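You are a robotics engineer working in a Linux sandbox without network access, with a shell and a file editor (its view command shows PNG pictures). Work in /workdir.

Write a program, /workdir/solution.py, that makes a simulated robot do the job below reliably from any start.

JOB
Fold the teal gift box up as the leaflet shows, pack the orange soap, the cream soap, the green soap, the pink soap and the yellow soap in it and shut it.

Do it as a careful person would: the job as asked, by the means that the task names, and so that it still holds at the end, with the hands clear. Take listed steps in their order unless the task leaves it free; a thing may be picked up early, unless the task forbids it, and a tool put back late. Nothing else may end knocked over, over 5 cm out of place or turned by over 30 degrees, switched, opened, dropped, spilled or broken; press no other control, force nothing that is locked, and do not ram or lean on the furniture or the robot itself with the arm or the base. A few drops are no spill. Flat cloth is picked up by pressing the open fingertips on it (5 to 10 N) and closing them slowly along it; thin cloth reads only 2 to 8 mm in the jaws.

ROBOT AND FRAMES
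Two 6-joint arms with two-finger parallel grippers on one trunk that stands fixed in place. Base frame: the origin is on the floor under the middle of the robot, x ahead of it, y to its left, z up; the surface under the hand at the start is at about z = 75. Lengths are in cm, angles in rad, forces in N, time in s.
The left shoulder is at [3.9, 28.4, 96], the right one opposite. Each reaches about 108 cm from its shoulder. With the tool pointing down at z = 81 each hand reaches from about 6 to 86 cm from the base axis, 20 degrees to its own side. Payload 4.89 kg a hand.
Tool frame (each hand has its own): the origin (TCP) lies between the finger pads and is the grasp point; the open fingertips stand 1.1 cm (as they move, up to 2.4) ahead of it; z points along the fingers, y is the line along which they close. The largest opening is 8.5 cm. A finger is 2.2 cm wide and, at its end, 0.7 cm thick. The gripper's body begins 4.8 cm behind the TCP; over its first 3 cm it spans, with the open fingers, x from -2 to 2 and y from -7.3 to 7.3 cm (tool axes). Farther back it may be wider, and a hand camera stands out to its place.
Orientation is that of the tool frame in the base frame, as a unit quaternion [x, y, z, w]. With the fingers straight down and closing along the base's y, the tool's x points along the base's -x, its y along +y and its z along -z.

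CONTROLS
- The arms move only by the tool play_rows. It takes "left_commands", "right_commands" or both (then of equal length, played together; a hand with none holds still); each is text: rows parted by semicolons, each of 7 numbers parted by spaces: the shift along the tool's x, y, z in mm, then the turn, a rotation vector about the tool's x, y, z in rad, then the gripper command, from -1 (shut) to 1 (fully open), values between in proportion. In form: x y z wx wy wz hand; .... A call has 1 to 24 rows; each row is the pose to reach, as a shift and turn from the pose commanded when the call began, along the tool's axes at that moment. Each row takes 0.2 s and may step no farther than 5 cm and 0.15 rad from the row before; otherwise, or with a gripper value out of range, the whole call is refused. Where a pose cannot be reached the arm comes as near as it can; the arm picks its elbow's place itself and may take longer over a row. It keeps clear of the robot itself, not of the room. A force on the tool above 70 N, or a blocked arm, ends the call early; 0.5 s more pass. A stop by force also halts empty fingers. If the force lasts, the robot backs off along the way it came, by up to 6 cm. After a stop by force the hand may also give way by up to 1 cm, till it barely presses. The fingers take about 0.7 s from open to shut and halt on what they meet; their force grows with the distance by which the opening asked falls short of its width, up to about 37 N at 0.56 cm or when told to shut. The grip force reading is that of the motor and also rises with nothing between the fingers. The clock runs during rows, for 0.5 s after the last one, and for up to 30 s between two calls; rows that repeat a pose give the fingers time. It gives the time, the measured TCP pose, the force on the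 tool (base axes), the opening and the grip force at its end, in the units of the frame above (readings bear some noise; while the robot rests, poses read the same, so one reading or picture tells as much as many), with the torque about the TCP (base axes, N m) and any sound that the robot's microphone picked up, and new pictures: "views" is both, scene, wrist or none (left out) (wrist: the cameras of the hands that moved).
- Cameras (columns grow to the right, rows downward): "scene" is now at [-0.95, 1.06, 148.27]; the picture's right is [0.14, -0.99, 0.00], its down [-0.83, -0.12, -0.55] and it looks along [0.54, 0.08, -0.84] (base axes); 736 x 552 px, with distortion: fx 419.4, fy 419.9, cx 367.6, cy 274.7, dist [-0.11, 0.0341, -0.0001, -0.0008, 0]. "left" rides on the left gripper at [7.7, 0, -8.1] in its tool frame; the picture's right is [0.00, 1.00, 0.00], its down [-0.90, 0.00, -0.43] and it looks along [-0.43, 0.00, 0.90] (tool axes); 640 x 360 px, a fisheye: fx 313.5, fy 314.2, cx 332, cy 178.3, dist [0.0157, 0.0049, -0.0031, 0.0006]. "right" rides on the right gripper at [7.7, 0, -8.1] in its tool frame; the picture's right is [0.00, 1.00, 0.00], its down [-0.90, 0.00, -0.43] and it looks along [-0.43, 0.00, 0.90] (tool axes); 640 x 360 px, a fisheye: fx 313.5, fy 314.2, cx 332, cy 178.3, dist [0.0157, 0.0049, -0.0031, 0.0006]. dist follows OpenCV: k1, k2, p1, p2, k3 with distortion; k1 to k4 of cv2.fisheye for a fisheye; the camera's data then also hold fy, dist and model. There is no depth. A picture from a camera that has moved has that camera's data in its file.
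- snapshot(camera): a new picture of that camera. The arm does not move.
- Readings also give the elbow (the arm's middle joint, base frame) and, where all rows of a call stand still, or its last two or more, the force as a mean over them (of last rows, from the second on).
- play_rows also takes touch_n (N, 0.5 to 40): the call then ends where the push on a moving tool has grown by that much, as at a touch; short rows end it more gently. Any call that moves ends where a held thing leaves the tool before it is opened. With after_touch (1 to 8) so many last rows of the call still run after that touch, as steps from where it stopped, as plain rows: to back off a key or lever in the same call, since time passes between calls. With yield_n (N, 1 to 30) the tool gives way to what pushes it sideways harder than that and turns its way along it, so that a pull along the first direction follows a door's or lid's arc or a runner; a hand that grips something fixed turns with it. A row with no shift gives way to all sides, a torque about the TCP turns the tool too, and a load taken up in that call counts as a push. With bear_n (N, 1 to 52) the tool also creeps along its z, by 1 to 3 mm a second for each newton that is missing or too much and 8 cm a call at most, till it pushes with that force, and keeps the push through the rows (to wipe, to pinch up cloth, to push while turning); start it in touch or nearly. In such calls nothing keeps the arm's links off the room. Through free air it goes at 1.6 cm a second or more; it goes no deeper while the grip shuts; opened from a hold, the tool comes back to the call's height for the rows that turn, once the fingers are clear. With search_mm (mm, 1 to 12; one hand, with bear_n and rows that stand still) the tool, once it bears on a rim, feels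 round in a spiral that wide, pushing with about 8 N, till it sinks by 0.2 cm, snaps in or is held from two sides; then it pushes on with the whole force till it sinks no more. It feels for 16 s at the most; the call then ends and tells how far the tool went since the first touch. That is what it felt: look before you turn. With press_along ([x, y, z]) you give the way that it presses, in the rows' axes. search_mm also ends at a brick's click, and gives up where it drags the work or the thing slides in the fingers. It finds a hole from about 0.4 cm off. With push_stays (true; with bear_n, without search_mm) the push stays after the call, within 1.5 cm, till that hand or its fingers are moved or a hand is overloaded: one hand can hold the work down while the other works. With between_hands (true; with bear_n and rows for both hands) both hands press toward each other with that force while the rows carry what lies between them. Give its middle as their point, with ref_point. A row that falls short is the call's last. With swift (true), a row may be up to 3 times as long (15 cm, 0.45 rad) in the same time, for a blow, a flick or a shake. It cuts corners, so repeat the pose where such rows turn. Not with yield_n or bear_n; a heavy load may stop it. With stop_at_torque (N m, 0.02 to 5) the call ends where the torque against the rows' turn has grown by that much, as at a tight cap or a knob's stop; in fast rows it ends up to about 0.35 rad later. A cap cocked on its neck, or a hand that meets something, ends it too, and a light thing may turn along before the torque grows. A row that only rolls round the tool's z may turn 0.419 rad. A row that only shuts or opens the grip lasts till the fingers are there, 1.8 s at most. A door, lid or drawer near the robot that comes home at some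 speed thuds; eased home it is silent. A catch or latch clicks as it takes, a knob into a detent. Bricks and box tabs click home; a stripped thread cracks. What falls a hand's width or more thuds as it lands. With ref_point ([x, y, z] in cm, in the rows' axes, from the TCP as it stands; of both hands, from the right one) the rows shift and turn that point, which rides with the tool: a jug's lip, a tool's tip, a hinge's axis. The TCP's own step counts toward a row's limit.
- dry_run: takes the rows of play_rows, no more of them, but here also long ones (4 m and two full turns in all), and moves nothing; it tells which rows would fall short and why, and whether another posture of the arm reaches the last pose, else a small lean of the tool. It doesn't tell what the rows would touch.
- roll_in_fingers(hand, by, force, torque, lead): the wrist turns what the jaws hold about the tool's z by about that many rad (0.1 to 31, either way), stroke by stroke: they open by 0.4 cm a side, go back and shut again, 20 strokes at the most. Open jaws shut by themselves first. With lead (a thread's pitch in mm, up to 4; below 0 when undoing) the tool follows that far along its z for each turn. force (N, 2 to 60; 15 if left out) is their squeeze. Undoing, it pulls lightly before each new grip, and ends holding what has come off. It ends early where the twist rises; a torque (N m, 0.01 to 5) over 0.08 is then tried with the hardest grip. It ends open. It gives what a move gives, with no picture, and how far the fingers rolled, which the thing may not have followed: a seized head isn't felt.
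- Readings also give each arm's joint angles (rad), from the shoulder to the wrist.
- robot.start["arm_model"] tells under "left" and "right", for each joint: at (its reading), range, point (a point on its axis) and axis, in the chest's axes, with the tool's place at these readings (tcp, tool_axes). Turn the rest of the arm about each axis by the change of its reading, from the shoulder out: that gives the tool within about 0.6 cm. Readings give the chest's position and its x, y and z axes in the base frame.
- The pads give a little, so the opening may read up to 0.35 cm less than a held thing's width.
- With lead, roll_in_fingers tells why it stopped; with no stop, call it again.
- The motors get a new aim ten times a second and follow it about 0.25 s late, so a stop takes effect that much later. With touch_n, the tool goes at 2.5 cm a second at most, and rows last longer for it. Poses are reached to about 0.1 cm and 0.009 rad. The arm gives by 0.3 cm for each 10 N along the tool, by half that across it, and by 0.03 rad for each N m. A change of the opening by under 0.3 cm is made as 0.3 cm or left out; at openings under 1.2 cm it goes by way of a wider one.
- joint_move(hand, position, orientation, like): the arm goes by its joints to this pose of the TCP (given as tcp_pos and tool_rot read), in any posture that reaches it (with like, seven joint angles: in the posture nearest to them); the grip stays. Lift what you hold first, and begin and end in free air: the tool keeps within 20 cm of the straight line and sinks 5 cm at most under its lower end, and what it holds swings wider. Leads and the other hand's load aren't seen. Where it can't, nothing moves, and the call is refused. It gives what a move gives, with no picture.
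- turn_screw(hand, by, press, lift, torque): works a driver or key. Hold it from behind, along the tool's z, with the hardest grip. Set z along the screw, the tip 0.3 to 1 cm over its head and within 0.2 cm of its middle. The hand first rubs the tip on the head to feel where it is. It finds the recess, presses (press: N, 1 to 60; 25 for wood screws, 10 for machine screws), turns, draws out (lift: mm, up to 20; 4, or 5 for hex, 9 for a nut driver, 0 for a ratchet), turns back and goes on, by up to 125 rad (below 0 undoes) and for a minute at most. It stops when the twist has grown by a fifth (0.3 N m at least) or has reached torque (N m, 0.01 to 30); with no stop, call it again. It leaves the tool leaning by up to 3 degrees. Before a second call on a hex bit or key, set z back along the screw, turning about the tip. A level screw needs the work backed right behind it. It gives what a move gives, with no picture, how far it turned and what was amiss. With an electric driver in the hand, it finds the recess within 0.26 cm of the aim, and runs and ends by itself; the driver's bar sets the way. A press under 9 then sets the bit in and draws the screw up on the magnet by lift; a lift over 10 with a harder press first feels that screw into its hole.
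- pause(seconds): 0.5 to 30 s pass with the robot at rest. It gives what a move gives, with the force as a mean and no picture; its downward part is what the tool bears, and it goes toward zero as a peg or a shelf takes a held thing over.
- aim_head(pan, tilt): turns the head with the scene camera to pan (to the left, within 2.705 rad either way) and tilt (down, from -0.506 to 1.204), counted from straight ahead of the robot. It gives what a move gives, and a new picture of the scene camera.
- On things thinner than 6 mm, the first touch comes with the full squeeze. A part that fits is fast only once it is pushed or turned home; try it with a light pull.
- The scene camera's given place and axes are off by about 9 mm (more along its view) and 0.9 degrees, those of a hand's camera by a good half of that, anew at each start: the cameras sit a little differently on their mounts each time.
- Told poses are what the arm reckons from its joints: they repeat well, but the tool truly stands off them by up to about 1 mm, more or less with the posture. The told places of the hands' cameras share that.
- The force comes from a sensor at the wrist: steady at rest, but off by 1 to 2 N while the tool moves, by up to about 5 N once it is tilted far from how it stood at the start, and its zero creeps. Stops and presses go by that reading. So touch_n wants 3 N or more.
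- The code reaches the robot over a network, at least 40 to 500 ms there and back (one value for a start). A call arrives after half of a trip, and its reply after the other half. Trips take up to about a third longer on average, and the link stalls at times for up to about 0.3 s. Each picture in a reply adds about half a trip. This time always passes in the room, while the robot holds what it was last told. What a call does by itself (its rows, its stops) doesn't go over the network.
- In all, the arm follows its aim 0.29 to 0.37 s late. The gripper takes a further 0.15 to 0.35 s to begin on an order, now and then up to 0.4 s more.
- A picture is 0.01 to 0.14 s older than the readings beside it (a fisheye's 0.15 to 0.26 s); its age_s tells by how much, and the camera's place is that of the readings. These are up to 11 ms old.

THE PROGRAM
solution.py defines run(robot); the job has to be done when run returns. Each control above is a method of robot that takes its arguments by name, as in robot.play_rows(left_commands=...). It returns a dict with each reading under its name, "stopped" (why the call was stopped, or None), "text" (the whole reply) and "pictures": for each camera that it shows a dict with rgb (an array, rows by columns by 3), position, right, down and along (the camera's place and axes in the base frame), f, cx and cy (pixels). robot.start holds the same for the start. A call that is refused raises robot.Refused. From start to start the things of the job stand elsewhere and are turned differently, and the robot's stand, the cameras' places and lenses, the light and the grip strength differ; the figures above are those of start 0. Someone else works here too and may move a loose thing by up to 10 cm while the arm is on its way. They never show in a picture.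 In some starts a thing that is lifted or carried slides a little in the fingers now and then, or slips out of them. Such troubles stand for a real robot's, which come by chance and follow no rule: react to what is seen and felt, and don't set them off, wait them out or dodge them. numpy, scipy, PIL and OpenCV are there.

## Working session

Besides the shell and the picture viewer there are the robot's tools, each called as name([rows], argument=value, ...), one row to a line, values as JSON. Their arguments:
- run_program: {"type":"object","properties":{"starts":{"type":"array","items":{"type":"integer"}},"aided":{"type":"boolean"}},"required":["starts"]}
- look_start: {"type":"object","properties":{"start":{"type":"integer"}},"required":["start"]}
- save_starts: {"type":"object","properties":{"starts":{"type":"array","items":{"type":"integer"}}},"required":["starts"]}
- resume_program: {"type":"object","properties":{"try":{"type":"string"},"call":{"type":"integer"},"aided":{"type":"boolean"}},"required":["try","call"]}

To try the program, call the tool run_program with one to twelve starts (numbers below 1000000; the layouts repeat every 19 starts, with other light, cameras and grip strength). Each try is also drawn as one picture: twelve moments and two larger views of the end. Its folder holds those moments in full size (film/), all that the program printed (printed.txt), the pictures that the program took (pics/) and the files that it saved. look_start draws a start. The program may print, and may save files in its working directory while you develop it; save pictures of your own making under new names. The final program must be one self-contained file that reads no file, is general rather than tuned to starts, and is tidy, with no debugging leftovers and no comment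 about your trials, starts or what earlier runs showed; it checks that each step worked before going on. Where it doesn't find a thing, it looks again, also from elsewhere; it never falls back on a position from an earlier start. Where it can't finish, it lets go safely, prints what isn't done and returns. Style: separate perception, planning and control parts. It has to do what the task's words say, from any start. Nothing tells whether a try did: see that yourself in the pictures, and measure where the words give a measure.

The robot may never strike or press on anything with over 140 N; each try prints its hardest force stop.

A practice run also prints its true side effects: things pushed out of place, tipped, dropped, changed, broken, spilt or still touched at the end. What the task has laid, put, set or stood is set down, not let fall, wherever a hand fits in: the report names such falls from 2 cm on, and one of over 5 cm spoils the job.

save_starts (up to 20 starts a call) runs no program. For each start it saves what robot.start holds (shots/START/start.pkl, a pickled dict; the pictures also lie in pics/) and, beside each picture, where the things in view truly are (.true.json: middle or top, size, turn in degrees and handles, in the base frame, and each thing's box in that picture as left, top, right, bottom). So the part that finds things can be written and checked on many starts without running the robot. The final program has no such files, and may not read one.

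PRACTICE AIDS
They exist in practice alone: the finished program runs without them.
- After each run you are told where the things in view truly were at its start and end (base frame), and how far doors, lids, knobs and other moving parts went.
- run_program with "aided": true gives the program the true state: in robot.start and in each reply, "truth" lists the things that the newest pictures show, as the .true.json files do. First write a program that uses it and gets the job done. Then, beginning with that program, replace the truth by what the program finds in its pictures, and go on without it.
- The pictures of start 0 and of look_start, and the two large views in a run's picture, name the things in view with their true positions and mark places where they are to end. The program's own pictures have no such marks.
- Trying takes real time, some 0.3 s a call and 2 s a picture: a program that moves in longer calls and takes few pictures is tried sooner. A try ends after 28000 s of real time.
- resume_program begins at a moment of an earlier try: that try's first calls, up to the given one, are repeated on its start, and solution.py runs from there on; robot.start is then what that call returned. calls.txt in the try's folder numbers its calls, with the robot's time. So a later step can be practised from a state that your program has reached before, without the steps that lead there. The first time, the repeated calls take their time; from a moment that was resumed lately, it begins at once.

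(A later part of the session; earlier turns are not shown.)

```bash
cd /workdir; sed -n 300,700p src/f_job.py
```

```text
            self.travel(side, tip_pose((side * 9, end * 7, 12), side * U, gap=4.5), 10)
            self.look(side)
            over, dwell = min(165, over + 3), min(20, dwell * 3)
        if self.angle(name) < least - 8:
            raise Failure(f'the {name} does not stay folded')

    def roll_front(self):
        """Raise the front wall, roll the inner wall over the ears and lock it in the floor."""
        self.make_room(FRONT_STAGE)
        rest = tip_pose((5, -11, 14), U, gap=4.5)
        self.travel(1, rest)
        self.hold(-1, -3, 3, V - U, push=6 * V)
        self.look(1)
        self.unsettle(('front wall', 0, 100), ('wall top', 'inner wall', 0, 95))
        if self.angle('wall top') + self.angle('inner wall') > 70:
            path = catching_front(self.angle('front wall'))
            self.travel(1, path[0])
            self.go(1, path, 1.5)
        else:
            self.raise_front()
            self.go(1, rolling_front())
        self.go(1, drawing_down())
        self.hands.heard = ''
        self.go(1, pinching_front())
        self.lock_front()
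        self.travel(1, rest)
        self.travel(-1, resting(-1, -2))
        self.assume(wall_top=83.0, inner_wall=97.0)
        self.unsettle(('front wall', 30, 100))
        self.look(1)
        if self.angle('front wall') < 72 or 'click' not in self.hands.heard:
            self.unsettle(('front wall', 0, 100), ('wall top', 'inner wall', 0, 95))
            raise Failure('the front wall is not locked')
        self.eyes.lock(LOCKED_FRONT)

    def raise_front(self):
        if self.angle('front wall') < 20:
            self.lift_edge(1, INNER_WALL, 14, 60)
            self.go(1, FRONT.wedge(0.5), 0.7)
            self.go(1, FRONT.arc(10, 85, 8.3), 1.2)
            self.go(1, FRONT.arc(85, 20, 8.3) + [FRONT.at_face(20, 13)] * 2)
        else:
            self.travel(1, knuckle(-20, 12, 25))
        self.go(1, [knuckle(-20, 4, 25)] * 4 + [knuckle(-17, 2, 25)], 1.0)
        self.go(1, raising_front(), 1.2)

    def lock_front(self):
        """The left hand presses on the wall's top while the right one eases its pinch, till the tabs click home."""
        self.held = {}
        self.go(-1, [shifted(self.pose(-1), Z * 3)], 1.0)
        self.go(-1, [shifted(on_wall_top(9), V * 10), on_wall_top(9), on_wall_top(6.2), on_wall_top(6.2)], 2.5)
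        self.go(-1, [on_wall_top(4.2)] * 2, 0.3)
        for height in (4.2, 4.0, 3.8):
            self.go(1, [astride_front(-7.8, 1.1, 1.5)] * 5)
            if self.hands.heard.count('click') > 1:
                break
            self.go(-1, [on_wall_top(height - 0.2)])
            self.go(1, [astride_front(-7.8, 1.1, 0)] * 6)
        self.go(1, [astride_front(-7.8, 1.2, 3)] * 6 + [astride_front(-7.8, 9, 3)])
        self.go(-1, [on_wall_top(8)], 1.0)

    def lid_worker(self):
        """The hand that has the better reach behind the lid."""
        layout = self.layout
        return max(HANDS, key=lambda s: min(layout.margin(layout.square(), back_stage(s)).max(), 2.5) + 0.1 * s)

    def raise_back(self):
        """Fold the back wall up, and lay the lid down again for the work on its wings and flap."""
        side = self.lid_worker()
        self.make_room(back_stage(side), wing_stage(-1), wing_stage(1))
        rest = tip_pose((side * 9, 20, 24), side * U, gap=4.5)
        self.travel(side, rest)
        self.hold(-side, -side * 1.5, 1.5, (-side, -0.2, 0), 24, -7 * V)
        self.look(side)
        if self.angle('back wall') < 20:
            self.unsettle(('back wall', 0, 70), ('lid', 0, 30), ('flap', 0, 60))
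            self.open_flap(side)
            self.go(side, FLAPS[side].wedge(depth=1.3), 0.7)
            self.go(side, [BACKS[side].at_face(a, 22.8) for a in np.arange(2, 96, 4)], 1.5)
            self.go(side, BACKS[side].arc(94, 30, 22.8) + [BACKS[side].at_face(30, 28)], 2.5)
            self.travel(side, rest, 24)
            self.look(side)
        if self.angle('back wall') < 20:
            raise Failure('the back wall does not stay up')
        self.unsettle(('back wall', 0, 50), ('lid', -10, 20), ('flap', 0, 60))
        self.go(side, [holding(side * 3, 16, side * U, 20, 18), holding(side * 3, 16, side * U, 20, 10)])
        self.go(side, [holding(side * 3, 22, side * U, 20, 1.2)] * 2, 1.5)
        self.press(side, holding(side * 3, 22, side * U, 20, CARD - 1.3), (0, 0, 0))
        self.hands.wait(5)
        self.go(side, [holding(side * 3, 20, side * U, 20, 7)], 1.0)
        self.travel(side, resting(side, 14))
        self.travel(-side, resting(-side, 8))
        self.look(side)

    def open_flap(self, side):
        """Bend the flap up a little, so that a finger fits under it."""
        if self.angle('flap') < 15:
            self.lift_edge(side, FLAPS[side], 15, 56)
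        else:
            self.travel(side, shifted(FLAPS[side].wedge()[0], Z * 10), 12)

    def hold_lid(self, side, u, v, away, lean, push):
        """Press the lid flat; the tray may then tip up a little by the back wall's spring."""
        self.hold(side, u, v, away, lean, push)
        self.assume(lid=0.0, floor=0.1, back_wall=0.1)
        self.unsettle(('floor', 'back wall', 0.1, 30))
        self.look(-side)

    def release_lid(self, side, v):
        self.unsettle(('back wall', 0.1, 45))
        self.assume(floor=0.0, lid=0.1)
        self.hands.go(side, [shifted(self.hands.aim[side], Z * 7)], 1.0)
        self.travel(side, resting(side, v))
        self.look(side)

    def fold_wings(self):
        for side in HANDS:
            name = HANDS[side] + ' wing'
            if self.angle(name) < 34:
                self.make_room(wing_stage(side), wing_stage(1), back_stage(self.lid_worker()))
                self.travel(side, resting(side, 20))
                self.hold_lid(-side, -side * 3, 22, -side * U, 20, -side * 5 * U)
                self.fold(side, [(name, 0, 100)], WINGS[side], resting(side, 20), 100, 0.5, 42)
                self.release_lid(-side, 14)

    def fold_flap(self):
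        side = self.lid_worker()
        self.make_room(back_stage(side))
        rest = tip_pose((side * 7, 28, 15), side * U, gap=4.5)
        self.travel(side, rest)
        self.hold_lid(-side, -side * 2, 19, -side * U - V, 25, -6 * V)
        self.fold(side, [('flap', 0, 115)], FLAPS[side], rest, 150, 6, 71)
        self.release_lid(-side, 4)

    def stand_lid(self):
        """Raise the back wall again and break the crease of the lid."""
        side = self.lid_worker()
        self.travel(-side, on_front_wall(-side, -7.9, 10))
        self.look(-side)
        self.stand_on_wall(-side)
        self.unsettle(('back wall', 10, 75), ('lid', 0.1, 45))
        path = tilting_lid(side, max(3.0, self.angle('back wall') - 4), 112)
        self.travel(side, shifted(path[0], V * 2.5), 18)
        self.go(side, path + path[-1:] * 8, 1.5)
        self.go(side, tilting_lid(side, 34, 112)[::-1], 2.0)
        self.go(side, [shifted(self.pose(side), V * 2 + Z * 10)])
        self.travel(side, resting(side, 6, 24), 26)
        self.travel(-side, resting(-side, -2, 18))
        self.look(side, -side)
        if self.angle('back wall') < 28:
            raise Failure('the back wall does not stay up')


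class Packer(Bench):
    """Takes the soaps to the box with the right hand."""
    CARRY = 6.4

    def __init__(self, robot):
        super().__init__(robot)
        self.packed = {}

    def in_box(self, soap):
        u, v, _ = self.eyes.place.local(soap.place.origin)
        return abs(u) < 12 and abs(v) < 10

    def blocks(self, colour):
        """What the fingers have to keep clear of."""
        place = self.eyes.place
        walls = [(Place(*place.points((*middle, 0))[:2], place.yaw, place.z), size) for middle, size in TRAY_WALLS]
        return walls + [(soap.place, soap.size) for other, soap in self.soaps.items() if other != colour]

    def cross(self, goal, height):
        """Travel round the raised lid."""
        place = self.eyes.place
        start, end = place.local(self.hands.aim[1].p), place.local(goal.p)
        if (start[0] < 19) != (end[0] < 19) and max(start[1], end[1]) > 0:
            via = place.points((21, min(start[1], end[1], 0), 0)) * (1, 1, 0) + Z * max(place.z + height, min(self.hands.aim[1].p[2], goal.p[2]))
            self.hands.travel(1, (goal if end[0] < 19 else self.hands.aim[1])._replace(p=via, gap=goal.gap), via[2])
        self.hands.travel(1, goal, place.z + height)

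    def sight(self, colour, camera='right'):
        """The soap in a new picture, or None; the other soaps in view are noted too."""
        view, z = self.eyes.view(camera), self.eyes.place.z
        for other, known in self.soaps.items():
            fits = find_soap(view, other, known.place.z, slack=0.1) if other != colour else []
            if fits and np.linalg.norm(fits[0].place.origin - known.place.origin) < 14:
                self.soaps[other] = fits[0]
        fits = [fit for fit in find_soap(view, colour, z + 0.4, STANCES, 0.3 if camera == 'right' else 0.05)
                if self.table.support(fit.place.origin) > -2]
        if fits and colour in self.soaps:
            fits = [fit for fit in fits if np.linalg.norm(fit.place.origin - self.soaps[colour].place.origin) < 45]
        return fits[0] if fits else None

    def search(self, colour):
        """Look for a soap from higher up, and from elsewhere."""
        place = self.eyes.place
        board = np.median([soap.place.origin for soap in self.soaps.values()], axis=0)
        last = self.soaps[colour].place.origin if colour in self.soaps else board
        for point in (last, place.points((2, 0, 0)), place.points((22, 0, 0)), board):
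            self.cross(tip_pose((point[0] - 3, point[1], place.z + 26), -U, gap=8.0), 26)
            if soap := self.sight(colour):
                return soap
        self.park(1)
        if soap := self.sight(colour, 'scene'):
            return soap
        raise Failure(f'the {colour} soap is not in sight')

    def approach(self, colour):
        """Bring the open hand over the soap, till two looks agree on where it lies.  Gives the grip and its spot."""
        soap = self.soaps.get(colour) or self.search(colour)
        free = [spot for spot in SPOTS if spot not in self.packed.values()]
        for looks in range(8):
            self.soaps[colour] = soap
            grip, spot = choose_grip(soap, free, self.blocks(colour), self.hands.arms[1], self.table)
            self.cross(grip.pose(6.0 if self.in_box(soap) else 4.5, 1.6), 8 if looks else 11)
            seen = self.sight(colour)
            if seen and np.linalg.norm((seen.place.origin - soap.place.origin)[:2]) < 0.3 and (seen.size == soap.size).all():
                self.soaps[colour] = seen
                return Grip(seen, grip.heading + round((soap.place.yaw - seen.place.yaw) / 180) * 180), spot
            soap = seen or self.search(colour)
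        raise Failure(f'the {colour} soap does not keep still')

    def pick(self, grip):
        wider = 1.6 if grip.room(self.blocks(None)) > 0 or not self.in_box(grip.soap) else 1.0
        self.hands.go(1, [grip.pose(grip.soap.size[2] - grip.depth + 0.8, wider)], 2.0)
        higher = 0.0
        if self.hands.touches(1, [grip.pose(0, wider)], 6):
            higher = self.hands.aim[1].p[2] - grip.pose(0, wider).p[2] + 0.4
            if higher > 1.2:
                raise Failure('something is in the way of the fingers')
        self.hands.go(1, [grip.pose(higher, -0.4)])
        if abs(self.hands.measured(1).gap - grip.width + 0.05) > 0.25:
            self.hands.go(1, [grip.pose(higher, wider)])
            raise Failure('missed the soap')
        self.hands.go(1, [shifted(self.hands.aim[1], Z * (self.eyes.place.z + self.CARRY - grip.soap.place.z))], 1.5)

    def holds(self, grip):
        return self.hands.measured(1).gap > grip.width - 0.3

    def set_down(self, grip, by):
        """Lower the soap till it touches, within 1.5 cm of the given way down, and let go."""
        self.hands.go(1, [shifted(self.hands.aim[1], -Z * max(0, by - 1.5))], 1.5)
        self.hands.touches(1, [shifted(self.hands.aim[1], -Z * 2.5)], 3.5, 0.3)
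        opened = shifted(self.hands.aim[1], Z * 0.1)._replace(gap=grip.width + 0.8)
        self.hands.go(1, [opened] * 6)
        self.hands.go(1, [shifted(opened, Z * 8)], 2.0)

    def put(self, colour, grip, spot):
        """Carry the soap to its spot, see how it sits in the fingers, and set it down there."""
        place = self.eyes.place
        pose = tip_pose((spot.x, spot.y, self.CARRY + grip.depth), -V, gap=grip.width)._replace(gap=grip.width - 0.4)
        self.cross(place.pose(pose), self.CARRY)
        fits = find_soap(self.eyes.view('right'), colour, place.z + self.CARRY, slack=0.3)
        if not self.holds(grip):
            raise Failure(f'the {colour} soap slipped out')
        bottom = self.CARRY
        if fits:
            _, v, bottom = place.local(fits[0].place.origin)
            if abs(v - spot.y) > 0.3:
                self.go(1, [shifted(pose, V * np.clip(spot.y - v, -2.5, 2.5))], 1.0)
        self.set_down(grip, min(bottom, self.CARRY) - CARD)

    def lay_flat(self, colour, grip, home):
        """Set a soap that stood on a narrow face down at a slant, so that it lies back on its broad face."""
        pose = tip_pose(home + Z * (self.CARRY + grip.depth), -U, gap=grip.width)._replace(gap=grip.width - 0.4)
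        self.cross(pose, self.CARRY)
        self.hands.go(1, [pose._replace(R=turn(V, 45) @ pose.R)])
        self.set_down(grip, self.CARRY - 1)
        self.soaps[colour] = Soap(Place(*home[:2], 0, home[2]), SOAP, 0.0)

    def pack(self, colour):
        """Pack one soap; one that slips or lands badly is taken up again."""
        home = self.soaps[colour].place.origin if colour in self.soaps else None
        for _ in range(6):
            grip, spot = self.approach(colour)
            flat = grip.soap.size[2] == SOAP[2]
            if not flat:
                grip = min((Grip(grip.soap, h) for h in (90, -90)),
                           key=lambda g: abs(self.hands.arms[1].roll(*g.pose()[:2])))
            try:
                self.pick(grip)
                if not flat:
                    self.lay_flat(colour, grip, grip.soap.place.origin if home is None else home)
                    continue
                self.put(colour, grip, spot)
            except Failure as failure:
                print('Trying again:', failure)
                if self.holds(grip) and self.hands.aim[1].gap < grip.width:
                    self.set_down(grip, 0)
                self.hands.travel(1, shifted(self.hands.aim[1], Z * 8)._replace(gap=8.0), 0)
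                self.soaps[colour] = self.sight(colour) or self.search(colour)
                continue
            if self.lies_in(colour, spot):
                self.packed[colour] = spot
                return
        raise Failure(f'the {colour} soap is not in the box')

    def lies_in(self, colour, spot):
        """Look whether the soap lies flat in its spot."""
        place = self.eyes.place
        self.travel(1, tip_pose((spot.x / 2 + 2, -3, 14), -V, gap=7.5))
        self.look(1)
        self.soaps[colour] = Soap(Place(*place.points(spot.origin)[:2], place.yaw + spot.yaw, place.z + CARD), SOAP, 0.0)
        soap = self.soaps[colour] = self.sight(colour) or self.search(colour)
        u, v, z = self.eyes.place.local(soap.place.origin)
        return soap.size[2] == SOAP[2] and z < 1.2 and abs(u - spot.x) < 1.0 and abs(v - spot.y) < 1.1

    def pack_soaps(self):
        if not self.packed:
            self.make_room(SHUT_STAGE)
        self.clear_hand(-1)
        for colour in SOAP_COLOURS:
            if colour not in self.packed:
                self.pack(colour)


class Job(Folder, Packer):
    """Shuts the box, and strings the steps together."""

    def at_corners(self, steps):
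        self.hands.follow({s: [self.eyes.place.pose(at_corner(s, *step)) for step in steps] for s in HANDS})

    def tuck_wings(self):
        """Raise the lid, squeeze its wings in and lower it till they stand within the sides."""
        start = min(55, self.angle('back wall') + self.angle('lid'))
        self.go(1, [tip_pose((21, 0, 18), -V, gap=4.5), tip_pose((20, 22, 17), -V, gap=4.5),
                    at_corner(1, start, 0, 5, 1), at_corner(1, start, 0, 4)])
        self.go(1, [at_corner(1, a, 0) for a in np.linspace(start, 90, 9)], 2.0)
        self.go(-1, [BESIDE_LID, at_corner(-1, 90, 0, 3, 5), at_corner(-1, 90, 0, 2),
                     at_corner(-1, 90, 0)])
        self.at_corners([(a, 0) for a in range(93, 121, 3)])
        self.at_corners([(120 + fold / 25, fold) for fold in range(5, 96, 5)])
        self.at_corners([(a, 95) for a in np.linspace(126, 155, 14)])
        self.hands.wait(2)
        self.at_corners([(155, fold) for fold in range(90, -1, -5)])
        self.go(-1, [at_corner(-1, 155, 0, 1), at_corner(-1, 155, 0, 2, 4), tip_pose((-12, -12, 17), -V, gap=5),
                     on_front_wall(-1, -12, 12), on_front_wall(-1, -12, 12)], 3.0)

    def tuck_flap(self):
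        """The left fingers guide the flap behind the front wall while the right hand presses the lid home."""
        self.go(-1, [on_front_wall(-1, -11, 6)])
        self.stand_on_wall(-1)
        self.go(1, [at_corner(1, a, 0) for a in np.linspace(157, 169, 12)])
        self.go(-1, [on_front_wall(-1, v, z) for v, z in ((-8.5, 5.6), (-10, 7), (-12, 12))], 1.0)
        self.go(1, [at_corner(1, a, 0) for a in np.linspace(171, 185, 14)])
        self.hands.wait(14)
        self.go(1, [at_corner(1, 185, 0, 0, 2)], 0.5)

    def shut(self):
        self.travel(-1, resting(-1, -2, 20), 20)
        self.travel(1, resting(1, -2, 20), 20)
        self.unsettle(('back wall', 10, 75), ('lid', 0.1, 45))
        self.look(-1, 1)
        self.unsettle(('back wall', 10, 92), ('lid', 0.1, 96))
        self.tuck_wings()
        self.assume(back_wall=88.0, left_wing=88.0, right_wing=88.0)
        self.unsettle(('lid', 20, 90))
        self.look(-1)
        self.tuck_flap()
        self.travel(1, resting(1, -6, 16), 16)
        self.travel(-1, resting(-1, -10, 16), 16)
        self.assume(back_wall=90.0, flap=90.0)
        self.unsettle(('lid', 20, 96), ('left wing', 30, 92), ('right wing', 30, 92), ('flap', 30, 92))
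        self.look(-1, 1)
        if self.angle('lid') + self.angle('back wall') < 175:
            raise Failure('the lid is not shut')

    def work(self):
        steps = [('find the box and the soaps', self.survey), ('fold the sides', self.fold_sides),
                 ('turn the ears in', self.fold_ears), ('lock the front wall', self.roll_front),
                 ('raise the back wall', self.raise_back), ('fold the wings', self.fold_wings),
                 ('fold the flap', self.fold_flap), ('stand the lid up', self.stand_lid),
                 ('pack the soaps', self.pack_soaps), ('shut the lid', self.shut)]
        for done, (_, step) in enumerate(steps):
            try:
                self.persist(step)
            except Failure as failure:
                print(f'Stopped, as {failure}. Not done:', ', '.join(what for what, _ in steps[done:]))
                return
        print('The box is folded, packed and shut.')


def run(robot):
    Job(robot).work()
```

```bash
cd /workdir; cat dev/shim.py dev/mock.py dev/build.py dev/lk.py dev/rs.sh dev/replay.py
```

```text
"""Development wrapper: logs each step and compares what is seen with the truth."""
import sys, time, traceback; sys.path.insert(0,'/workdir/dev')
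import sol, numpy as np, pickle
from sol import *
from replay import Rec
NAMES={'lid flap':'flap','left lid wing':'left wing','right lid wing':'right wing'}
SH={'floor':'FL','left side':'LS','right side':'RS','left front ear':'LF','left back ear':'LB','right front ear':'RF','right back ear':'RB','front wall':'FW','wall top':'WT','inner wall':'IW','back wall':'BW','lid':'LID','flap':'FLAP','left wing':'LW','right wing':'RW'}
def truth_of(replies):
    place=None; ang={}; soaps={}
    for r in replies:
        for t in (r.get('truth') or []) if isinstance(r,dict) else []:
            n=t['name']
            if n=='teal gift box': place=Place(t['centre'][0],t['centre'][1],t['yaw'],75.); ang['floor']=t['tilt']
            elif n.startswith('teal') and 'now' in t: ang[NAMES.get(n[14:],n[14:])]=t['now']
            elif n.endswith('soap'): soaps[n[:-5]]=t
    return place,ang,soaps
def install(R,out,stop=None,override=False):
    def P(*a): out.append('[%d] '%len(R.log)+' '.join(map(str,a)))
    look0=Eyes.look; state={'ang':{}}
    def look(self,cams,*scans,**kw):
        n=len(R.log); rec=dict(call=n,cams=cams,scans=scans,kw=kw,place=(self.place.x,self.place.y,self.place.yaw,self.place.z),angles=dict(self.angles),mounts={k:v.copy() for k,v in self.mounts.items()})
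        R.looks.append(rec)
        try: seen=look0(self,cams,*scans,**kw)
        except Failure: P('look FAILED'); raise
        tp,ta,_=truth_of([r for _,_,r in R.log[n:]]); p=self.place
        txt='  look sup %.2f'%seen.support
        if tp:
            e=tp.local(p.origin); txt+=' err %.2f %.2f %.1f'%(e[0],e[1],wrap(p.yaw-tp.yaw))
            for k,a in ta.items():
                if abs(a-state['ang'].get(k,0))>2.5 or abs(a-self.angles[k])>4: txt+=' %s=%.0f(%.0f)'%(SH[k],a,self.angles[k]); state['ang'][k]=a
        else:
            txt+=' at %.1f %.1f %.1f'%(p.x,p.y,p.yaw)
            for k,a in self.angles.items():
                if abs(a-state['ang'].get(k,0))>2.5: txt+=' %s=%.0f'%(SH[k],a); state['ang'][k]=a
        P(txt); return seen
    Eyes.look=look
    cal0=Eyes.calibrate
    def cal(self,views):
        ok=cal0(self,views); tp,_,_=truth_of([r for _,_,r in R.log[-30:]]); p=self.place
        P('calib',ok,'z %.2f'%p.z,'at %.1f %.1f %.1f'%(p.x,p.y,p.yaw),*(['err %.2f %.2f %.2f'%(p.x-tp.x,p.y-tp.y,wrap(p.yaw-tp.yaw))] if tp else [])); return ok
    Eyes.calibrate=cal
    play0=Hands.play
    def play(self,paths,touch=None):
        try: play0(self,paths,touch)
        except Failure as e:
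            P('  STOP',str(e)[:80],*[str(v)[:110] for k,v in self.reply.items() if 'out of reach' in k]); raise
        finally:
            if self.reply.get('heard'): P('  heard',self.reply['heard'])
    Hands.play=play
    def traced(cls,name):
        f=getattr(cls,name)
        def g(self,*a,**k):
            if name==stop: raise SystemExit
            if name in('slide','drag'): P(' ',name,*a[:-1],*['(%.0f %.0f %.0f)'%(p.x,p.y,p.yaw) for p in(self.eyes.place,a[-1])])
            else: P(name,*[x for x in a if isinstance(x,(int,str))],'t=%.0f'%self.hands.reply['time'])
            return f(self,*a,**k)
        setattr(cls,name,g)
    for n in('fold_side','fold_ear','roll_front','raise_back','fold_wings','fold_flap','stand_lid','pack','shut','slide','drag','lay_flat','search'): traced(Job,n)
    sol.print=lambda *a: P('!!',*a)
    fs0=sol.find_soap
    def fs(view,colour,z,*a,**k):
        fits=fs0(view,colour,z,*a,**k)
        if k.get('slack')==0.1 or view.camera=='scene': return fits
        t=truth_of([R.log[-1][2]])[2].get(colour); txt='  soap %s'%colour
        if fits:
            f=fits[0]; c=f.place.origin+Z*f.size[2]/2; txt+=' n%d h%.1f fit %.2f'%(len(fits),f.size[2],f.misfit)
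            txt+=' err %.2f %.2f %.2f %.0f'%(*(c-t['centre']),wrap(f.place.yaw-t['yaw'],180)) if t else ' at %.1f %.1f %.1f %.0f'%(*c,f.place.yaw)
        else: txt+=' NONE'
        if t: txt+=' true %s %s tilt %s'%(t['centre'],t['yaw'],t.get('tilt'))
        P(txt); return fits
    sol.find_soap=fs
    return P
def main(robot,stop=None,show=25):
    R=Rec(robot); R.looks=[]; out=[]; install(R,out,stop); t=time.time()
    try: sol.run(R)
    except SystemExit: pass
    except Exception: out.append(traceback.format_exc()[-900:])
    finally:
        open('trace.txt','w').write('\n'.join(out)+'\n')
        print('\n'.join(out[-show:]) if show else '','\nreal %.0f s'%(time.time()-t),time.strftime('%H:%M:%S'),{k:round(v) for k,v in R.spent.items()}); R.save()
"""Kinematic dry run of the whole program: reach, clearances, time."""
from t2 import *
import inspect, collections
def elbow(arm,p,R):
    w,j,n=arm.joints(p,R); j=j-arm.offset*n; d=j-arm.base; d=d-n*(d@n); L=min(np.linalg.norm(d),arm.upper+arm.fore-.01); e=unit(d); up=np.cross(e,n); up*=np.sign(up[2])
    a=(arm.upper**2-arm.fore**2+L*L)/(2*L); return arm.base+e*a+up*math.sqrt(max(arm.upper**2-a*a,0))
def handpts(g):
    L=fingertip_lead(g); P=[]
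    for s in(-1,1):
        for x in(-1.1,1.1):
            for y,z in((g/2,L),(g/2+.7,L),(g/2,L-1),(g/2+.9,L-1),(g/2,L-2),(g/2+1.1,L-2),(g/2+1.5,L-3.5),(g/2+2,L-5)): P.append((x,s*y,z))
        for x in(-2,2):
            for z in(-4.8,-6.3,-7.8): P.append((x,s*(3.8+g*.41),z))
    for z in(-9,-12,-15,-18):
        for a in range(0,360,45): P.append((4*cos(a),4*sin(a),z))
    for x in(6,9.5):
        for y in(-2,2):
            for z in(-7.5,-11): P.append((x,y,z))
    return np.array(P)
def card_dist(pts,angles):
    best=(9,'')
    for (n,pan),(R,t) in zip(PANELS.items(),panel_frames(angles).values()):
        q=(pts-t)@R; inward=unit(np.cross(Z,np.roll(pan.outline,-1,0)-pan.outline))
        out=np.maximum(-(q@inward.T-np.sum(pan.outline*inward,1)).min(1),0); d=np.hypot(out,q[:,2]-HALF).min()-HALF
        best=min(best,(d,n))
    return best
class Fake:
    class Refused(Exception): pass
    def __init__(s,seed):
        s.start,s.T,s.tp,v,s.soaps,s.arms,s.tb=setup(seed); s.t=0; s.n=0; s.pics=0; s.notes={}; s.grip={}
        s.pose={k:Pose(np.array(s.start[h+'_tcp_pos']),Rotation.from_quat(s.start[h+'_tool_rot']).as_matrix(),8.5) for k,h in HANDS.items()}
    def where(s):
        f=[x.function for x in inspect.stack(0) if x.filename.endswith('sol.py') and x.function not in('play','follow','go','persist','work','run','<listcomp>')]
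        return '<'.join(dict.fromkeys(f))
    def note(s,kind,val,w,extra=''):
        k=(w,kind)
        if k not in s.notes or val<s.notes[k][0]: s.notes[k]=(val,extra)
    def reply(s):
        r={'stopped':None,'time':s.t}
        for k,h in HANDS.items():
            p,R,g=s.pose[k]; r.update({h+'_tcp_pos':p,h+'_tool_rot':Rotation.from_matrix(R).as_quat(),h+'_opening':max(g,s.grip.get(k,.2)),h+'_ft_force':np.zeros(3),h+'_elbow':elbow(s.arms[k],p,R)})
        r['heard']='click'; return r
    def pause(s,seconds): s.t+=seconds+.3; s.n+=1; return s.reply()
    def play_rows(s,touch_n=None,**cmd):
        w=s.where(); rows={k:np.array([list(map(float,r.split())) for r in cmd[h+'_commands'].split(';')]) for k,h in HANDS.items() if h+'_commands' in cmd}
        base=dict(s.pose); N=len(next(iter(rows.values()))); assert N<=24
        for i in range(N):
            for k,r in rows.items():
                a=s.pose[k]; b=Pose(base[k].p+base[k].R@r[i,:3]/10,base[k].R@Rotation.from_rotvec(r[i,3:6]).as_matrix(),(r[i,6]+1)*4.25)
                assert np.linalg.norm(a.p-b.p)<5 and Rotation.from_matrix(a.R.T@b.R).magnitude()<.15; s.pose[k]=b
                lw=s.arms[k].leeway(b.p,b.R)
                if lw<-.6: s.note('reach '+HANDS[k],lw,w,'roll %.0f'%s.arms[k].roll(b.p,b.R))
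                c=min(s.tb.clearance(c)-rad for c,rad in s.arms[k].balls(*b))
                if c<0 and 'pack' not in w: s.note('things '+HANDS[k],c,w)
                if s.job.eyes.place and 'travel' in w.split('<')[0]:
                    pts=np.vstack([s.job.eyes.place.local(a.p+(b.p-a.p)*f+handpts(b.gap)@b.R.T) for f in(.25,.5,.75,1)])
                    d,n=card_dist(pts,s.job.eyes.angles)
                    if d<1.0 and not(i<1 and 'FIRST' not in s.notes): s.note('card '+HANDS[k],d,w,n+' row %d/%d'%(i+1,N))
            A,B=[s.arms[k].whole(s.pose[k]) for k in HANDS]
            d=np.linalg.norm(np.array([c for c,_ in A])[:,None]-np.array([c for c,_ in B]),axis=-1)-np.array([r for _,r in A])[:,None]-np.array([r for _,r in B])
            if d.min()<-1.6: s.note('arms',d.min(),w,'%d %d row %d/%d'%(*np.unravel_index(d.argmin(),d.shape),i+1,N))
        s.t+=N*.2+.8; s.n+=1; return s.reply()
RES={('side',0,115):86,('front ear',-44,-1):-13,('front ear',-44,125):76,('back ear',-44,125):92,('front wall',30,100):90,('back wall',0,70):43,('back wall',0,50):20,('back wall',.1,45):20,('back wall',10,75):43,
 ('lid',0,30):3,('lid',-10,20):1,('lid',.1,45):10,('lid',20,90):63,('lid',20,96):92,('flap',0,60):22,('flap',0,115):79,('wing',0,100):49,('floor',.1,30):3,('wing',30,92):88,('flap',30,92):88}
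def main(seed):
    F=Fake(seed); job=F.job=Job(F); E=job.eyes; log=[]
    def look(cams,*scans,reach=1):
        F.t+=.6*len(cams); F.pics+=len(cams)
        for *names,lo,hi in scans: E.angles={**E.angles,**dict.fromkeys(names,RES[(names[0].replace('left ','').replace('right ',''),lo,hi)])}
    def view(c): F.t+=.6; F.pics+=1; return c
    E.look=look; E.view=view; E.calibrate=lambda v:True; E.find_blank=lambda:setattr(E,'place',F.tp)
    sol.find_soaps=lambda v,z:dict(F.soaps); sol.Table=lambda *a:F.tb; truth=dict(F.soaps)
    def fs(view,colour,z,sizes=None,slack=0): return [] if z>78 else [truth[colour]]
    sol.find_soap=fs
    def force(side):
        w=F.where().split('<')[0]; return Z*30 if w=='press' else Z*5 if w=='stand_on_wall' else inspect.stack(0)[1].frame.f_locals['crease'].out*15+Z*3
    job.force=force
    def touches(side,poses,f,step=.5):
        w=F.where().split('<')[0]; H=job.hands
        if w=='feel_table': H.go(side,[shifted(poses[0],Z*3.3)],step); return True
        if w=='set_down':
            H.go(side,[shifted(poses[0],Z)],step); L=inspect.stack(0)[2].frame.f_locals; sp=L['spot']; F.grip={}
            truth[L['colour']]=Soap(Place(*E.place.points(sp.origin)[:2],E.place.yaw+sp.yaw,75.3),SOAP,0); return True
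        H.go(side,poses,step); g=inspect.stack(0)[1].frame.f_locals['grip']; F.grip={1:g.width}; log.append('w%.0f'%g.width); return False
    job.hands.touches=touches
    for n in('slide','drag'):
        def wrapf(f,n):
            def g(*a): log.append('%s:%s%s(%d %d %d)'%(F.where().split('<')[-1],n,a[:-1],a[-1].x,a[-1].y,a[-1].yaw)); return f(*a)
            return g
        setattr(job,n,wrapf(getattr(job,n),n))
    job.work(); print(seed,'t %.0f calls %d pics %d worker %d'%(F.t,F.n,F.pics,job.lid_worker()),*log)
    for (w,k),(v,e) in F.notes.items(): print('   ',k,'%.1f'%v,w,e)
for s in sys.argv[1:]: main(int(s))
import glob,sys
def source(): return ''.join(open(f).read() for f in sorted(glob.glob('/workdir/src/[a-z]_*.py')))
open('/workdir/dev/sol.py','w').write(source())
if 'final' in sys.argv: open('/workdir/solution.py','w').write(source())
"""Replays a logged look: lk.py run call [overlay]"""
from vis import *
import shim
def rundir(run):
    import os
    return f'/workdir/runs/{run}' if os.path.isdir(f'/workdir/runs/{run}') else sorted(glob.glob(f'/workdir/runs/{run}*'))[0]
def load(run):
    return pickle.load(open(rundir(run)+'/log.pkl','rb'))
def truth_at(d,n,m):
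    """truth accumulated up to call m"""
    ang=dict(FLAT); tp=None
    for name,k,r in d['log'][:m]:
        p,a,_=shim.truth_of([r])
        if p: tp=p
        ang.update(a)
    return tp,ang
def views_of(d,L):
    n=L['call']; vs=[]
    for name,k,r in d['log'][n:n+len(L['cams'])]:
        c=k['camera']; vs.append(View(c,r['pictures'][c],L['mounts'][c].copy()))
    return vs
def err(tp,p):
    e=tp.local(p.origin); return '%.2f %.2f %.1f'%(e[0],e[1],wrap(p.yaw-tp.yaw))
if __name__=='__main__':
    d=load(sys.argv[1]); L=min(d['looks'],key=lambda L:abs(L['call']+len(L['cams'])-int(sys.argv[2])))
    vs=views_of(d,L); tp,ta=truth_at(d,L['call'],L['call']+len(vs))
    E=Eyes(None); E.place=Place(*L['place']); E.angles=L['angles']
    s=E.follow(vs,E.place,L['scans'],L['kw'].get('reach',1.0))
    print('both',err(tp,s.place),'%.2f'%s.support,{k:(round(a),round(ta[k])) for k,a in s.angles.items() if a or abs(ta[k])>2})
    for v in vs:
        q=E.follow([v],E.place,L['scans'],L['kw'].get('reach',1.0)); print(v.camera,err(tp,q.place),'%.2f'%q.support,{k:(round(a),round(ta[k])) for k,a in q.angles.items() if a},np.round(v.mount,3))
    sheet([overlay(v,s.place,s.angles,1.5) for v in vs]+([overlay(v,Place(tp.x,tp.y,tp.yaw,s.place.z),ta,1.5) for v in vs] if len(sys.argv)>3 else []),2)
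#!/bin/bash
echo "{\"try\":\"runs/$1\",\"call\":$2}" > /workdir/dev/resume.json
"""Development only: records replies, and feeds them back when a try is resumed."""
import time, sys, pickle, os, json, atexit
class Rec:
    def __init__(s,robot):
        s._r=robot; s.Refused=robot.Refused; s.log=[]; s.spent={}; s.pre=[]; s.start=robot.start
        if robot.start.get('time',1)!=0.0 and os.path.exists('/workdir/dev/resume.json'):
            j=json.load(open('/workdir/dev/resume.json'))
            d=pickle.load(open('/workdir/'+j['try']+'/log.pkl','rb'))
            s.start=d['start']; s.pre=d['log'][:j['call']]; s.out=sys.stdout; sys.stdout=open(os.devnull,'w')
    def replaying(s): return len(s.log)<len(s.pre)
    def save(s): pickle.dump({'start':s.start,'log':s.log,'looks':getattr(s,'looks',[])},open('log.pkl','wb'))
    def __getattr__(s,name):
        def call(**kw):
            i=len(s.log)
            if i<len(s.pre):
                n,k,r=s.pre[i]
                if n!=name or k!=kw: print(file=s.out,end=' ');s.out.write('!! differs %d '%(i+1)) and 0 and print('!! replay differs at call',i+1,name,n)
                if i+1==len(s.pre): sys.stdout=s.out; print('==== resumed after call',i+1)
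            else:
                t=time.time()
                try: r=getattr(s._r,name)(**kw); s.spent[name]=s.spent.get(name,0)+time.time()-t
                except s.Refused as e: r=('refused',str(e))
            s.log.append((name,kw,r))
            if isinstance(r,tuple): raise s.Refused(r[1])
            return r
        return call
```

```bash
cd /workdir; cat dev/vis.py dev/t2.py; for r in 055_start3 055_start7 055_start4; do echo == $r; grep -n -E "soap|pack|search|!!" runs/$r/trace.txt | cut -c1-170 | head -70; done
```

```text
import sys; sys.path.insert(0,'/workdir/dev')
from sol import *
import pickle, json, time, glob
from PIL import Image
NAMES={'lid flap':'flap','left lid wing':'left wing','right lid wing':'right wing'}
def truth_box(things,place=None,angles=None):
    angles=dict(angles or FLAT)
    for t in things:
        n=t['name']
        if n=='teal gift box': place=Place(t['centre'][0],t['centre'][1],t['yaw'],75.)
        elif n.startswith('teal') and 'now' in t: angles[NAMES.get(n[14:],n[14:])]=t['now']
    return place,angles
def overlay(view,place,angles,s=2,reach=.3):
    im=cv2.resize(np.asarray(view.data['rgb']),None,fx=s,fy=s,interpolation=cv2.INTER_CUBIC)
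    e=Edges(view,place,angles)
    for p in e.pixels: cv2.circle(im,tuple(np.rint((p+.5)*s-.5).astype(int)),1,(255,0,0),-1)
    e.search(reach)
    for p in e.pixels: cv2.circle(im,tuple(np.rint((p+.5)*s-.5).astype(int)),1,(255,255,255),-1)
    return im
def sheet(ims,cols,path='/tmp/a.png'):
    h=max(i.shape[0] for i in ims); w=max(i.shape[1] for i in ims); rows=-(-len(ims)//cols)
    o=np.zeros((rows*h,cols*w,3),np.uint8)
    for k,i in enumerate(ims): o[k//cols*h:k//cols*h+i.shape[0],k%cols*w:k%cols*w+i.shape[1]]=i
    Image.fromarray(o).save(path)
def shot(s):
    st=pickle.load(open(f'/workdir/shots/{s}/start.pkl','rb')); T=[]
    for cam in('scene','left','right'): T+=json.load(open(f'/workdir/shots/{s}/pics/000_{cam}.true.json'))['things']
    return st,T
from vis import *
import sol
ims=[]
def calib(v,tp):
    # scene mount from the true blank pose
    p=fit_box([v],search_box(v,75.,FLAT),FLAT,(2,1,.5,.3),calibrate=['scene']).place
    from scipy.optimize import least_squares
    pts=COARSE_RIM.points; px=v.project(p.points(pts))
    def f(m): v.mount[:]=m; return np.concatenate([(v.project(tp.points(pts))-px).ravel()/.7,m/np.array([.9]*3+[.016]*3)])
    v.mount[:]=least_squares(f,np.zeros(6)).x
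def setup(s):
    st,T=shot(s); tp,_=truth_box(T); v=View('scene',st['pictures']['scene'],np.zeros(6)); calib(v,tp)
    soaps=find_soaps(v,75.7)
    arms={k:Arm(st['arm_model'][h],np.array(st['chest position'])) for k,h in HANDS.items()}
    balls=sum([arms[k].whole(Pose(np.array(st[h+'_tcp_pos']),Rotation.from_quat(st[h+'_tool_rot']).as_matrix(),8.5)) for k,h in HANDS.items()],[])
    return st,T,tp,v,soaps,arms,Table(v,tp,soaps.values(),balls)
if __name__=='__main__':
  for s in range(19):
    t=time.time(); st,T,tp,v,soaps,arms,tb=setup(s); TT={t['name']:t for t in T}
    print(s,' '.join('%s %.1f/%.0f/%.2f'%(c[0],np.hypot(*(f.place.origin[:2]-TT[c+' soap']['centre'][:2])),wrap(f.place.yaw-TT[c+' soap']['yaw'],180),f.misfit) for c,f in soaps.items()),'t %.1f'%(time.time()-t))
    px=v.project(Grid.points(75.)).astype(np.float32); im=cv2.remap(st['pictures']['scene']['rgb'],px[...,0],px[...,1],1).copy()
    im[abs(tb.tall)<.6]=(255,0,0); im[abs(tb.low)<.6]=(255,255,0); im[abs(tb.edge)<.4]=(0,0,255)
    im[tb.tall<0]//=2
    im=np.ascontiguousarray(im[::-1,::-1]); cv2.putText(im,str(s),(150,20),0,.7,(255,255,255),2); ims.append(im)
  sheet(ims,4); print(vars(arms[1]),vars(arms[-1]))
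== 055_start3
61:[283] pack orange t=783
62:[286]   soap orange n1 h2.2 fit 0.03 err 0.24 -0.20 -0.22 0 true [40.9, -17.4, 76.8] -54.0 tilt 0
63:[293]   soap orange n1 h2.2 fit 0.02 err 0.31 0.10 -0.24 1 true [47.1, 22.7, 82.9] -5.0 tilt 0
66:[300]   soap orange n3 h2.2 fit 0.03 err 0.24 -0.01 0.01 -0 true [47.1, 22.8, 76.4] -5.0 tilt 0
67:[300] pack cream t=813
68:[303]   soap cream n1 h2.2 fit 0.02 err 0.08 -0.17 -0.20 -1 true [49.8, -23.6, 76.8] -61.0 tilt 0
69:[305]   soap cream n2 h2.2 fit 0.04 err 0.09 -0.24 -0.22 -0 true [49.8, -23.6, 76.8] -61.0 tilt 0
70:[312]   soap cream n1 h2.2 fit 0.04 err 0.28 0.05 -0.20 1 true [46.4, 16.6, 82.7] -5.0 tilt 0
73:[319]   soap cream n2 h2.2 fit 0.08 err 0.15 -0.06 -0.08 0 true [46.5, 16.6, 76.4] -5.0 tilt 0
74:[319] pack green t=848
75:[322]   soap green n2 h2.2 fit 0.03 err 0.14 0.09 -0.14 0 true [47.6, -13.0, 76.8] -59.0 tilt 0
76:[329]   soap green n1 h2.2 fit 0.02 err 0.15 0.05 -0.12 0 true [40.4, 20.9, 82.7] -95.0 tilt 0
79:[336]   soap green n3 h2.2 fit 0.07 err 0.37 -0.04 0.12 -0 true [40.4, 20.9, 76.4] -95.0 tilt 0
80:[336] pack pink t=880
81:[339]   soap pink n1 h2.2 fit 0.04 err 0.09 -0.09 -0.14 0 true [56.5, -19.2, 76.8] -52.0 tilt 0
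82:[346]   soap pink n1 h2.2 fit 0.08 err 0.21 0.02 -0.17 -0 true [46.1, 10.4, 82.7] -5.0 tilt 0
85:[353]   soap pink NONE true [46.2, 10.4, 76.4] -5.0 tilt 0
86:[353] search pink t=911
87:[355]   soap pink NONE true [46.2, 10.4, 76.4] -5.0 tilt 0
88:[357]   soap pink NONE true [46.2, 10.4, 76.4] -5.0 tilt 0
89:[359]   soap pink n3 h2.2 fit 0.06 err 0.03 -0.14 0.08 -1 true [46.2, 10.4, 76.4] -5.0 tilt 0
90:[359] pack yellow t=923
91:[361]   soap yellow n2 h2.2 fit 0.04 err 0.20 0.15 -0.28 0 true [54.3, -8.6, 76.8] -56.0 tilt 0
92:[368]   soap yellow n1 h2.2 fit 0.04 err 0.28 0.06 -0.23 0 true [39.8, 13.1, 82.8] -95.0 tilt 0
95:[375]   soap yellow n1 h4.2 fit 0.23 err -0.56 -0.32 1.21 1 true [39.9, 13.1, 76.4] -95.0 tilt 0
96:[377]   soap yellow NONE true [39.9, 13.1, 76.4] -95.0 tilt 0
97:[377] search yellow t=955
98:[379]   soap yellow n1 h6.0 fit 0.26 err -0.67 -0.28 2.25 -22 true [39.9, 13.1, 76.4] -95.0 tilt 0
99:[381]   soap yellow NONE true [39.9, 13.1, 76.4] -95.0 tilt 0
100:[381] search yellow t=963
101:[383]   soap yellow n1 h6.0 fit 0.26 err -0.81 -0.19 2.24 -26 true [39.9, 13.1, 76.4] -95.0 tilt 0
102:[385]   soap yellow NONE true [39.9, 13.1, 76.4] -95.0 tilt 0
103:[385] search yellow t=970
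104:[387]   soap yellow n1 h6.0 fit 0.25 err -0.75 -0.20 2.26 -23 true [39.9, 13.1, 76.4] -95.0 tilt 0
105:[389]   soap yellow NONE true [39.9, 13.1, 76.4] -95.0 tilt 0
106:[389] search yellow t=978
107:[391]   soap yellow n1 h6.0 fit 0.26 err -0.79 -0.09 2.25 -21 true [39.9, 13.1, 76.4] -95.0 tilt 0
108:[393]   soap yellow NONE true [39.9, 13.1, 76.4] -95.0 tilt 0
109:[393] search yellow t=986
110:[395]   soap yellow n1 h6.0 fit 0.23 err -0.74 -0.09 2.24 -24 true [39.9, 13.1, 76.4] -95.0 tilt 0
111:[397]   soap yellow NONE true [39.9, 13.1, 76.4] -95.0 tilt 0
112:[397] search yellow t=993
113:[399]   soap yellow n1 h6.0 fit 0.27 err -0.79 -0.11 2.25 -27 true [39.9, 13.1, 76.4] -95.0 tilt 0
114:[401]   soap yellow NONE true [39.9, 13.1, 76.4] -95.0 tilt 0
115:[401] search yellow t=1001
116:[403]   soap yellow n1 h6.0 fit 0.24 err -0.63 -0.12 2.24 -20 true [39.9, 13.1, 76.4] -95.0 tilt 0
117:[405]   soap yellow NONE true [39.9, 13.1, 76.4] -95.0 tilt 0
118:[405] search yellow t=1009
119:[407]   soap yellow n1 h6.0 fit 0.23 err -0.66 -0.13 2.24 -25 true [39.9, 13.1, 76.4] -95.0 tilt 0
120:[411] !! Trying again: the yellow soap does not keep still
122:[416] pack yellow t=1030
123:[418]   soap yellow NONE true [39.9, 13.1, 76.4] -95.0 tilt 0
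124:[418] search yellow t=1033
125:[420]   soap yellow n1 h6.0 fit 0.22 err -0.63 -0.16 2.27 -21 true [39.9, 13.1, 76.4] -95.0 tilt 0
126:[422]   soap yellow NONE true [39.9, 13.1, 76.4] -95.0 tilt 0
127:[422] search yellow t=1040
128:[424]   soap yellow n1 h6.0 fit 0.27 err -0.85 -0.11 2.26 -26 true [39.9, 13.1, 76.4] -95.0 tilt 0
129:[426]   soap yellow NONE true [39.9, 13.1, 76.4] -95.0 tilt 0
130:[426] search yellow t=1048
131:[428]   soap yellow n1 h6.0 fit 0.28 err -0.81 -0.18 2.23 -26 true [39.9, 13.1, 76.4] -95.0 tilt 0
132:[430]   soap yellow NONE true [39.9, 13.1, 76.4] -95.0 tilt 0
133:[430] search yellow t=1055
134:[432]   soap yellow n1 h6.0 fit 0.27 err -0.70 -0.17 2.24 -25 true [39.9, 13.1, 76.4] -95.0 tilt 0
135:[434]   soap yellow NONE true [39.9, 13.1, 76.4] -95.0 tilt 0
136:[434] search yellow t=1062
137:[436]   soap yellow n1 h6.0 fit 0.23 err -0.76 -0.16 2.26 -24 true [39.9, 13.1, 76.4] -95.0 tilt 0
138:[438]   soap yellow NONE true [39.9, 13.1, 76.4] -95.0 tilt 0
139:[438] search yellow t=1070
140:[440]   soap yellow n1 h6.0 fit 0.25 err -0.76 -0.11 2.24 -24 true [39.9, 13.1, 76.4] -95.0 tilt 0
141:[442]   soap yellow NONE true [39.9, 13.1, 76.4] -95.0 tilt 0
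== 055_start7
53:[269] pack orange t=732
54:[272]   soap orange n2 h2.2 fit 0.04 err 0.35 -0.30 -0.24 -0 true [43.6, -39.3, 76.8] -22.0 tilt 0
55:[274]   soap orange n1 h2.2 fit 0.03 err 0.32 -0.26 -0.15 -0 true [43.6, -39.3, 76.8] -22.0 tilt 0
56:[281]   soap orange n1 h2.2 fit 0.03 err 0.36 -0.08 -0.25 0 true [38.9, 10.7, 82.8] 0.0 tilt 0
59:[288]   soap orange n3 h2.2 fit 0.03 err 0.32 0.08 -0.04 1 true [38.9, 10.6, 76.4] 0.0 tilt 0
60:[288] pack cream t=763
61:[291]   soap cream n2 h2.2 fit 0.03 err 0.21 -0.23 -0.08 1 true [54.4, -39.9, 76.8] -29.0 tilt 0
62:[293]   soap cream n4 h2.2 fit 0.03 err 0.23 -0.23 -0.15 1 true [54.4, -39.9, 76.8] -29.0 tilt 0
63:[300]   soap cream n1 h2.2 fit 0.18 err 0.35 -0.09 -0.05 -0 true [39.0, 4.5, 82.6] 0.0 tilt 0
66:[307]   soap cream n8 h4.2 fit 0.09 err -17.40 -31.40 1.05 -90 true [39.0, 4.5, 76.4] 0.0 tilt 0
67:[309]   soap cream NONE true [39.0, 4.5, 76.4] 0.0 tilt 0
68:[309] search cream t=802
69:[311]   soap cream n7 h2.2 fit 0.07 err 1.05 0.72 -0.03 -4 true [39.0, 4.5, 76.4] 0.0 tilt 0
70:[314]   soap cream n2 h2.2 fit 0.10 err 0.19 0.70 0.12 -0 true [39.0, 4.5, 76.4] 0.0 tilt 0
71:[316]   soap cream n2 h2.2 fit 0.08 err 0.21 0.71 0.19 -1 true [39.0, 4.5, 76.4] 0.0 tilt 0
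72:[322]   soap cream n1 h2.2 fit 0.13 err 0.26 -0.09 -0.11 2 true [32.0, 8.2, 82.4] -90.0 tilt 0
75:[330]   soap cream n8 h2.2 fit 0.07 err 0.57 -0.03 0.04 1 true [32.6, 8.2, 76.4] -89.0 tilt 0
76:[330] pack green t=839
77:[333]   soap green n2 h2.2 fit 0.03 err 0.28 -0.21 -0.18 -0 true [47.0, -32.1, 76.8] -27.0 tilt 0
78:[340]   soap green n1 h2.2 fit 0.06 err 0.34 -0.05 -0.20 1 true [39.0, 4.4, 82.9] 0.0 tilt 0
81:[347]   soap green n2 h2.2 fit 0.05 err 0.08 -0.08 0.03 -0 true [39.1, 4.4, 76.4] 0.0 tilt 0
82:[347] pack pink t=869
83:[350]   soap pink n2 h2.2 fit 0.03 err 0.21 -0.26 -0.11 -0 true [57.8, -32.6, 76.8] -20.0 tilt 0
84:[357]   soap pink n1 h2.2 fit 0.06 err 0.26 -0.08 -0.19 1 true [39.0, -1.7, 82.8] 0.0 tilt 0
87:[364]   soap pink NONE true [39.0, -1.8, 76.4] 0.0 tilt 0
88:[364] search pink t=898
89:[366]   soap pink n2 h2.2 fit 0.04 err 0.19 0.00 0.10 1 true [39.0, -1.8, 76.4] 0.0 tilt 0
90:[366] pack yellow t=903
91:[369]   soap yellow n2 h2.2 fit 0.03 err 0.23 0.22 -0.26 -0 true [50.4, -24.8, 76.8] -24.0 tilt 0
92:[371]   soap yellow n2 h2.2 fit 0.05 err 0.24 0.21 -0.23 0 true [50.4, -24.8, 76.8] -24.0 tilt 0
93:[378]   soap yellow n1 h2.2 fit 0.05 err 0.38 -0.04 -0.26 0 true [32.5, 0.4, 82.9] -90.0 tilt 0
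96:[385]   soap yellow n2 h2.2 fit 0.05 err 0.84 -0.11 0.12 -1 true [32.5, 0.4, 76.4] -90.0 tilt 0
101:[411] !! The box is folded, packed and shut.
== 055_start4
35:[174] !! Trying again: the back wall does not stay up
61:[297] pack orange t=780
62:[300]   soap orange n2 h2.2 fit 0.04 err 0.09 0.06 -0.33 -0 true [43.2, -36.1, 76.8] 4.0 tilt 0
63:[307]   soap orange n1 h2.2 fit 0.06 err 0.06 0.06 -0.42 0 true [48.5, 9.4, 82.9] -1.0 tilt 0
66:[314]   soap orange n3 h2.2 fit 0.04 err 0.05 0.05 -0.09 0 true [48.5, 9.5, 76.4] -1.0 tilt 0
67:[314] pack cream t=807
68:[317]   soap cream n2 h2.2 fit 0.03 err 0.09 0.07 -0.15 -0 true [53.1, -32.0, 76.8] -3.0 tilt 0
69:[319]   soap cream n6 h2.2 fit 0.03 err 0.06 0.06 -0.14 -1 true [53.1, -32.0, 76.8] -3.0 tilt 0
70:[326]   soap cream n1 h2.2 fit 0.06 err 0.05 -0.03 -0.39 -4 true [48.4, 3.1, 82.7] 0.0 tilt 0
73:[333]   soap cream n2 h2.2 fit 0.07 err 0.00 -0.00 -0.06 -1 true [48.5, 3.2, 76.4] 0.0 tilt 0
74:[333] pack green t=838
75:[335]   soap green n2 h2.2 fit 0.04 err 0.09 0.07 -0.29 -0 true [43.1, -28.1, 76.8] -1.0 tilt 0
76:[342]   soap green n1 h2.2 fit 0.06 err -0.01 0.08 -0.23 -0 true [48.1, -3.0, 82.8] 0.0 tilt 0
79:[349]   soap green n3 h2.2 fit 0.04 err -0.12 0.04 0.10 -1 true [48.1, -3.0, 76.4] 0.0 tilt 0
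80:[349] pack pink t=863
81:[352]   soap pink n2 h2.2 fit 0.02 err -0.14 0.13 -0.09 -1 true [53.0, -24.0, 76.8] 6.0 tilt 0
82:[359]   soap pink n1 h2.2 fit 0.06 err 0.00 0.11 -0.20 -0 true [41.9, 6.9, 82.7] -90.0 tilt 0
85:[366]   soap pink n3 h2.2 fit 0.04 err 0.24 0.05 0.07 -0 true [41.9, 6.9, 76.4] -90.0 tilt 0
86:[366] pack yellow t=893
87:[368]   soap yellow n2 h2.2 fit 0.04 err -0.14 0.25 -0.33 -0 true [43.0, -20.1, 76.8] 2.0 tilt 0
88:[370]   soap yellow n2 h2.2 fit 0.04 err -0.15 0.26 -0.33 -0 true [43.0, -20.1, 76.8] 2.0 tilt 0
89:[376]   soap yellow n1 h2.2 fit 0.03 err 0.10 0.05 -0.28 -1 true [41.6, -0.8, 82.8] -90.0 tilt 0
92:[383]   soap yellow n2 h2.2 fit 0.02 err 0.45 0.02 0.06 -2 true [41.6, -0.8, 76.4] -90.0 tilt 0
97:[409] !! The box is folded, packed and shut.
```

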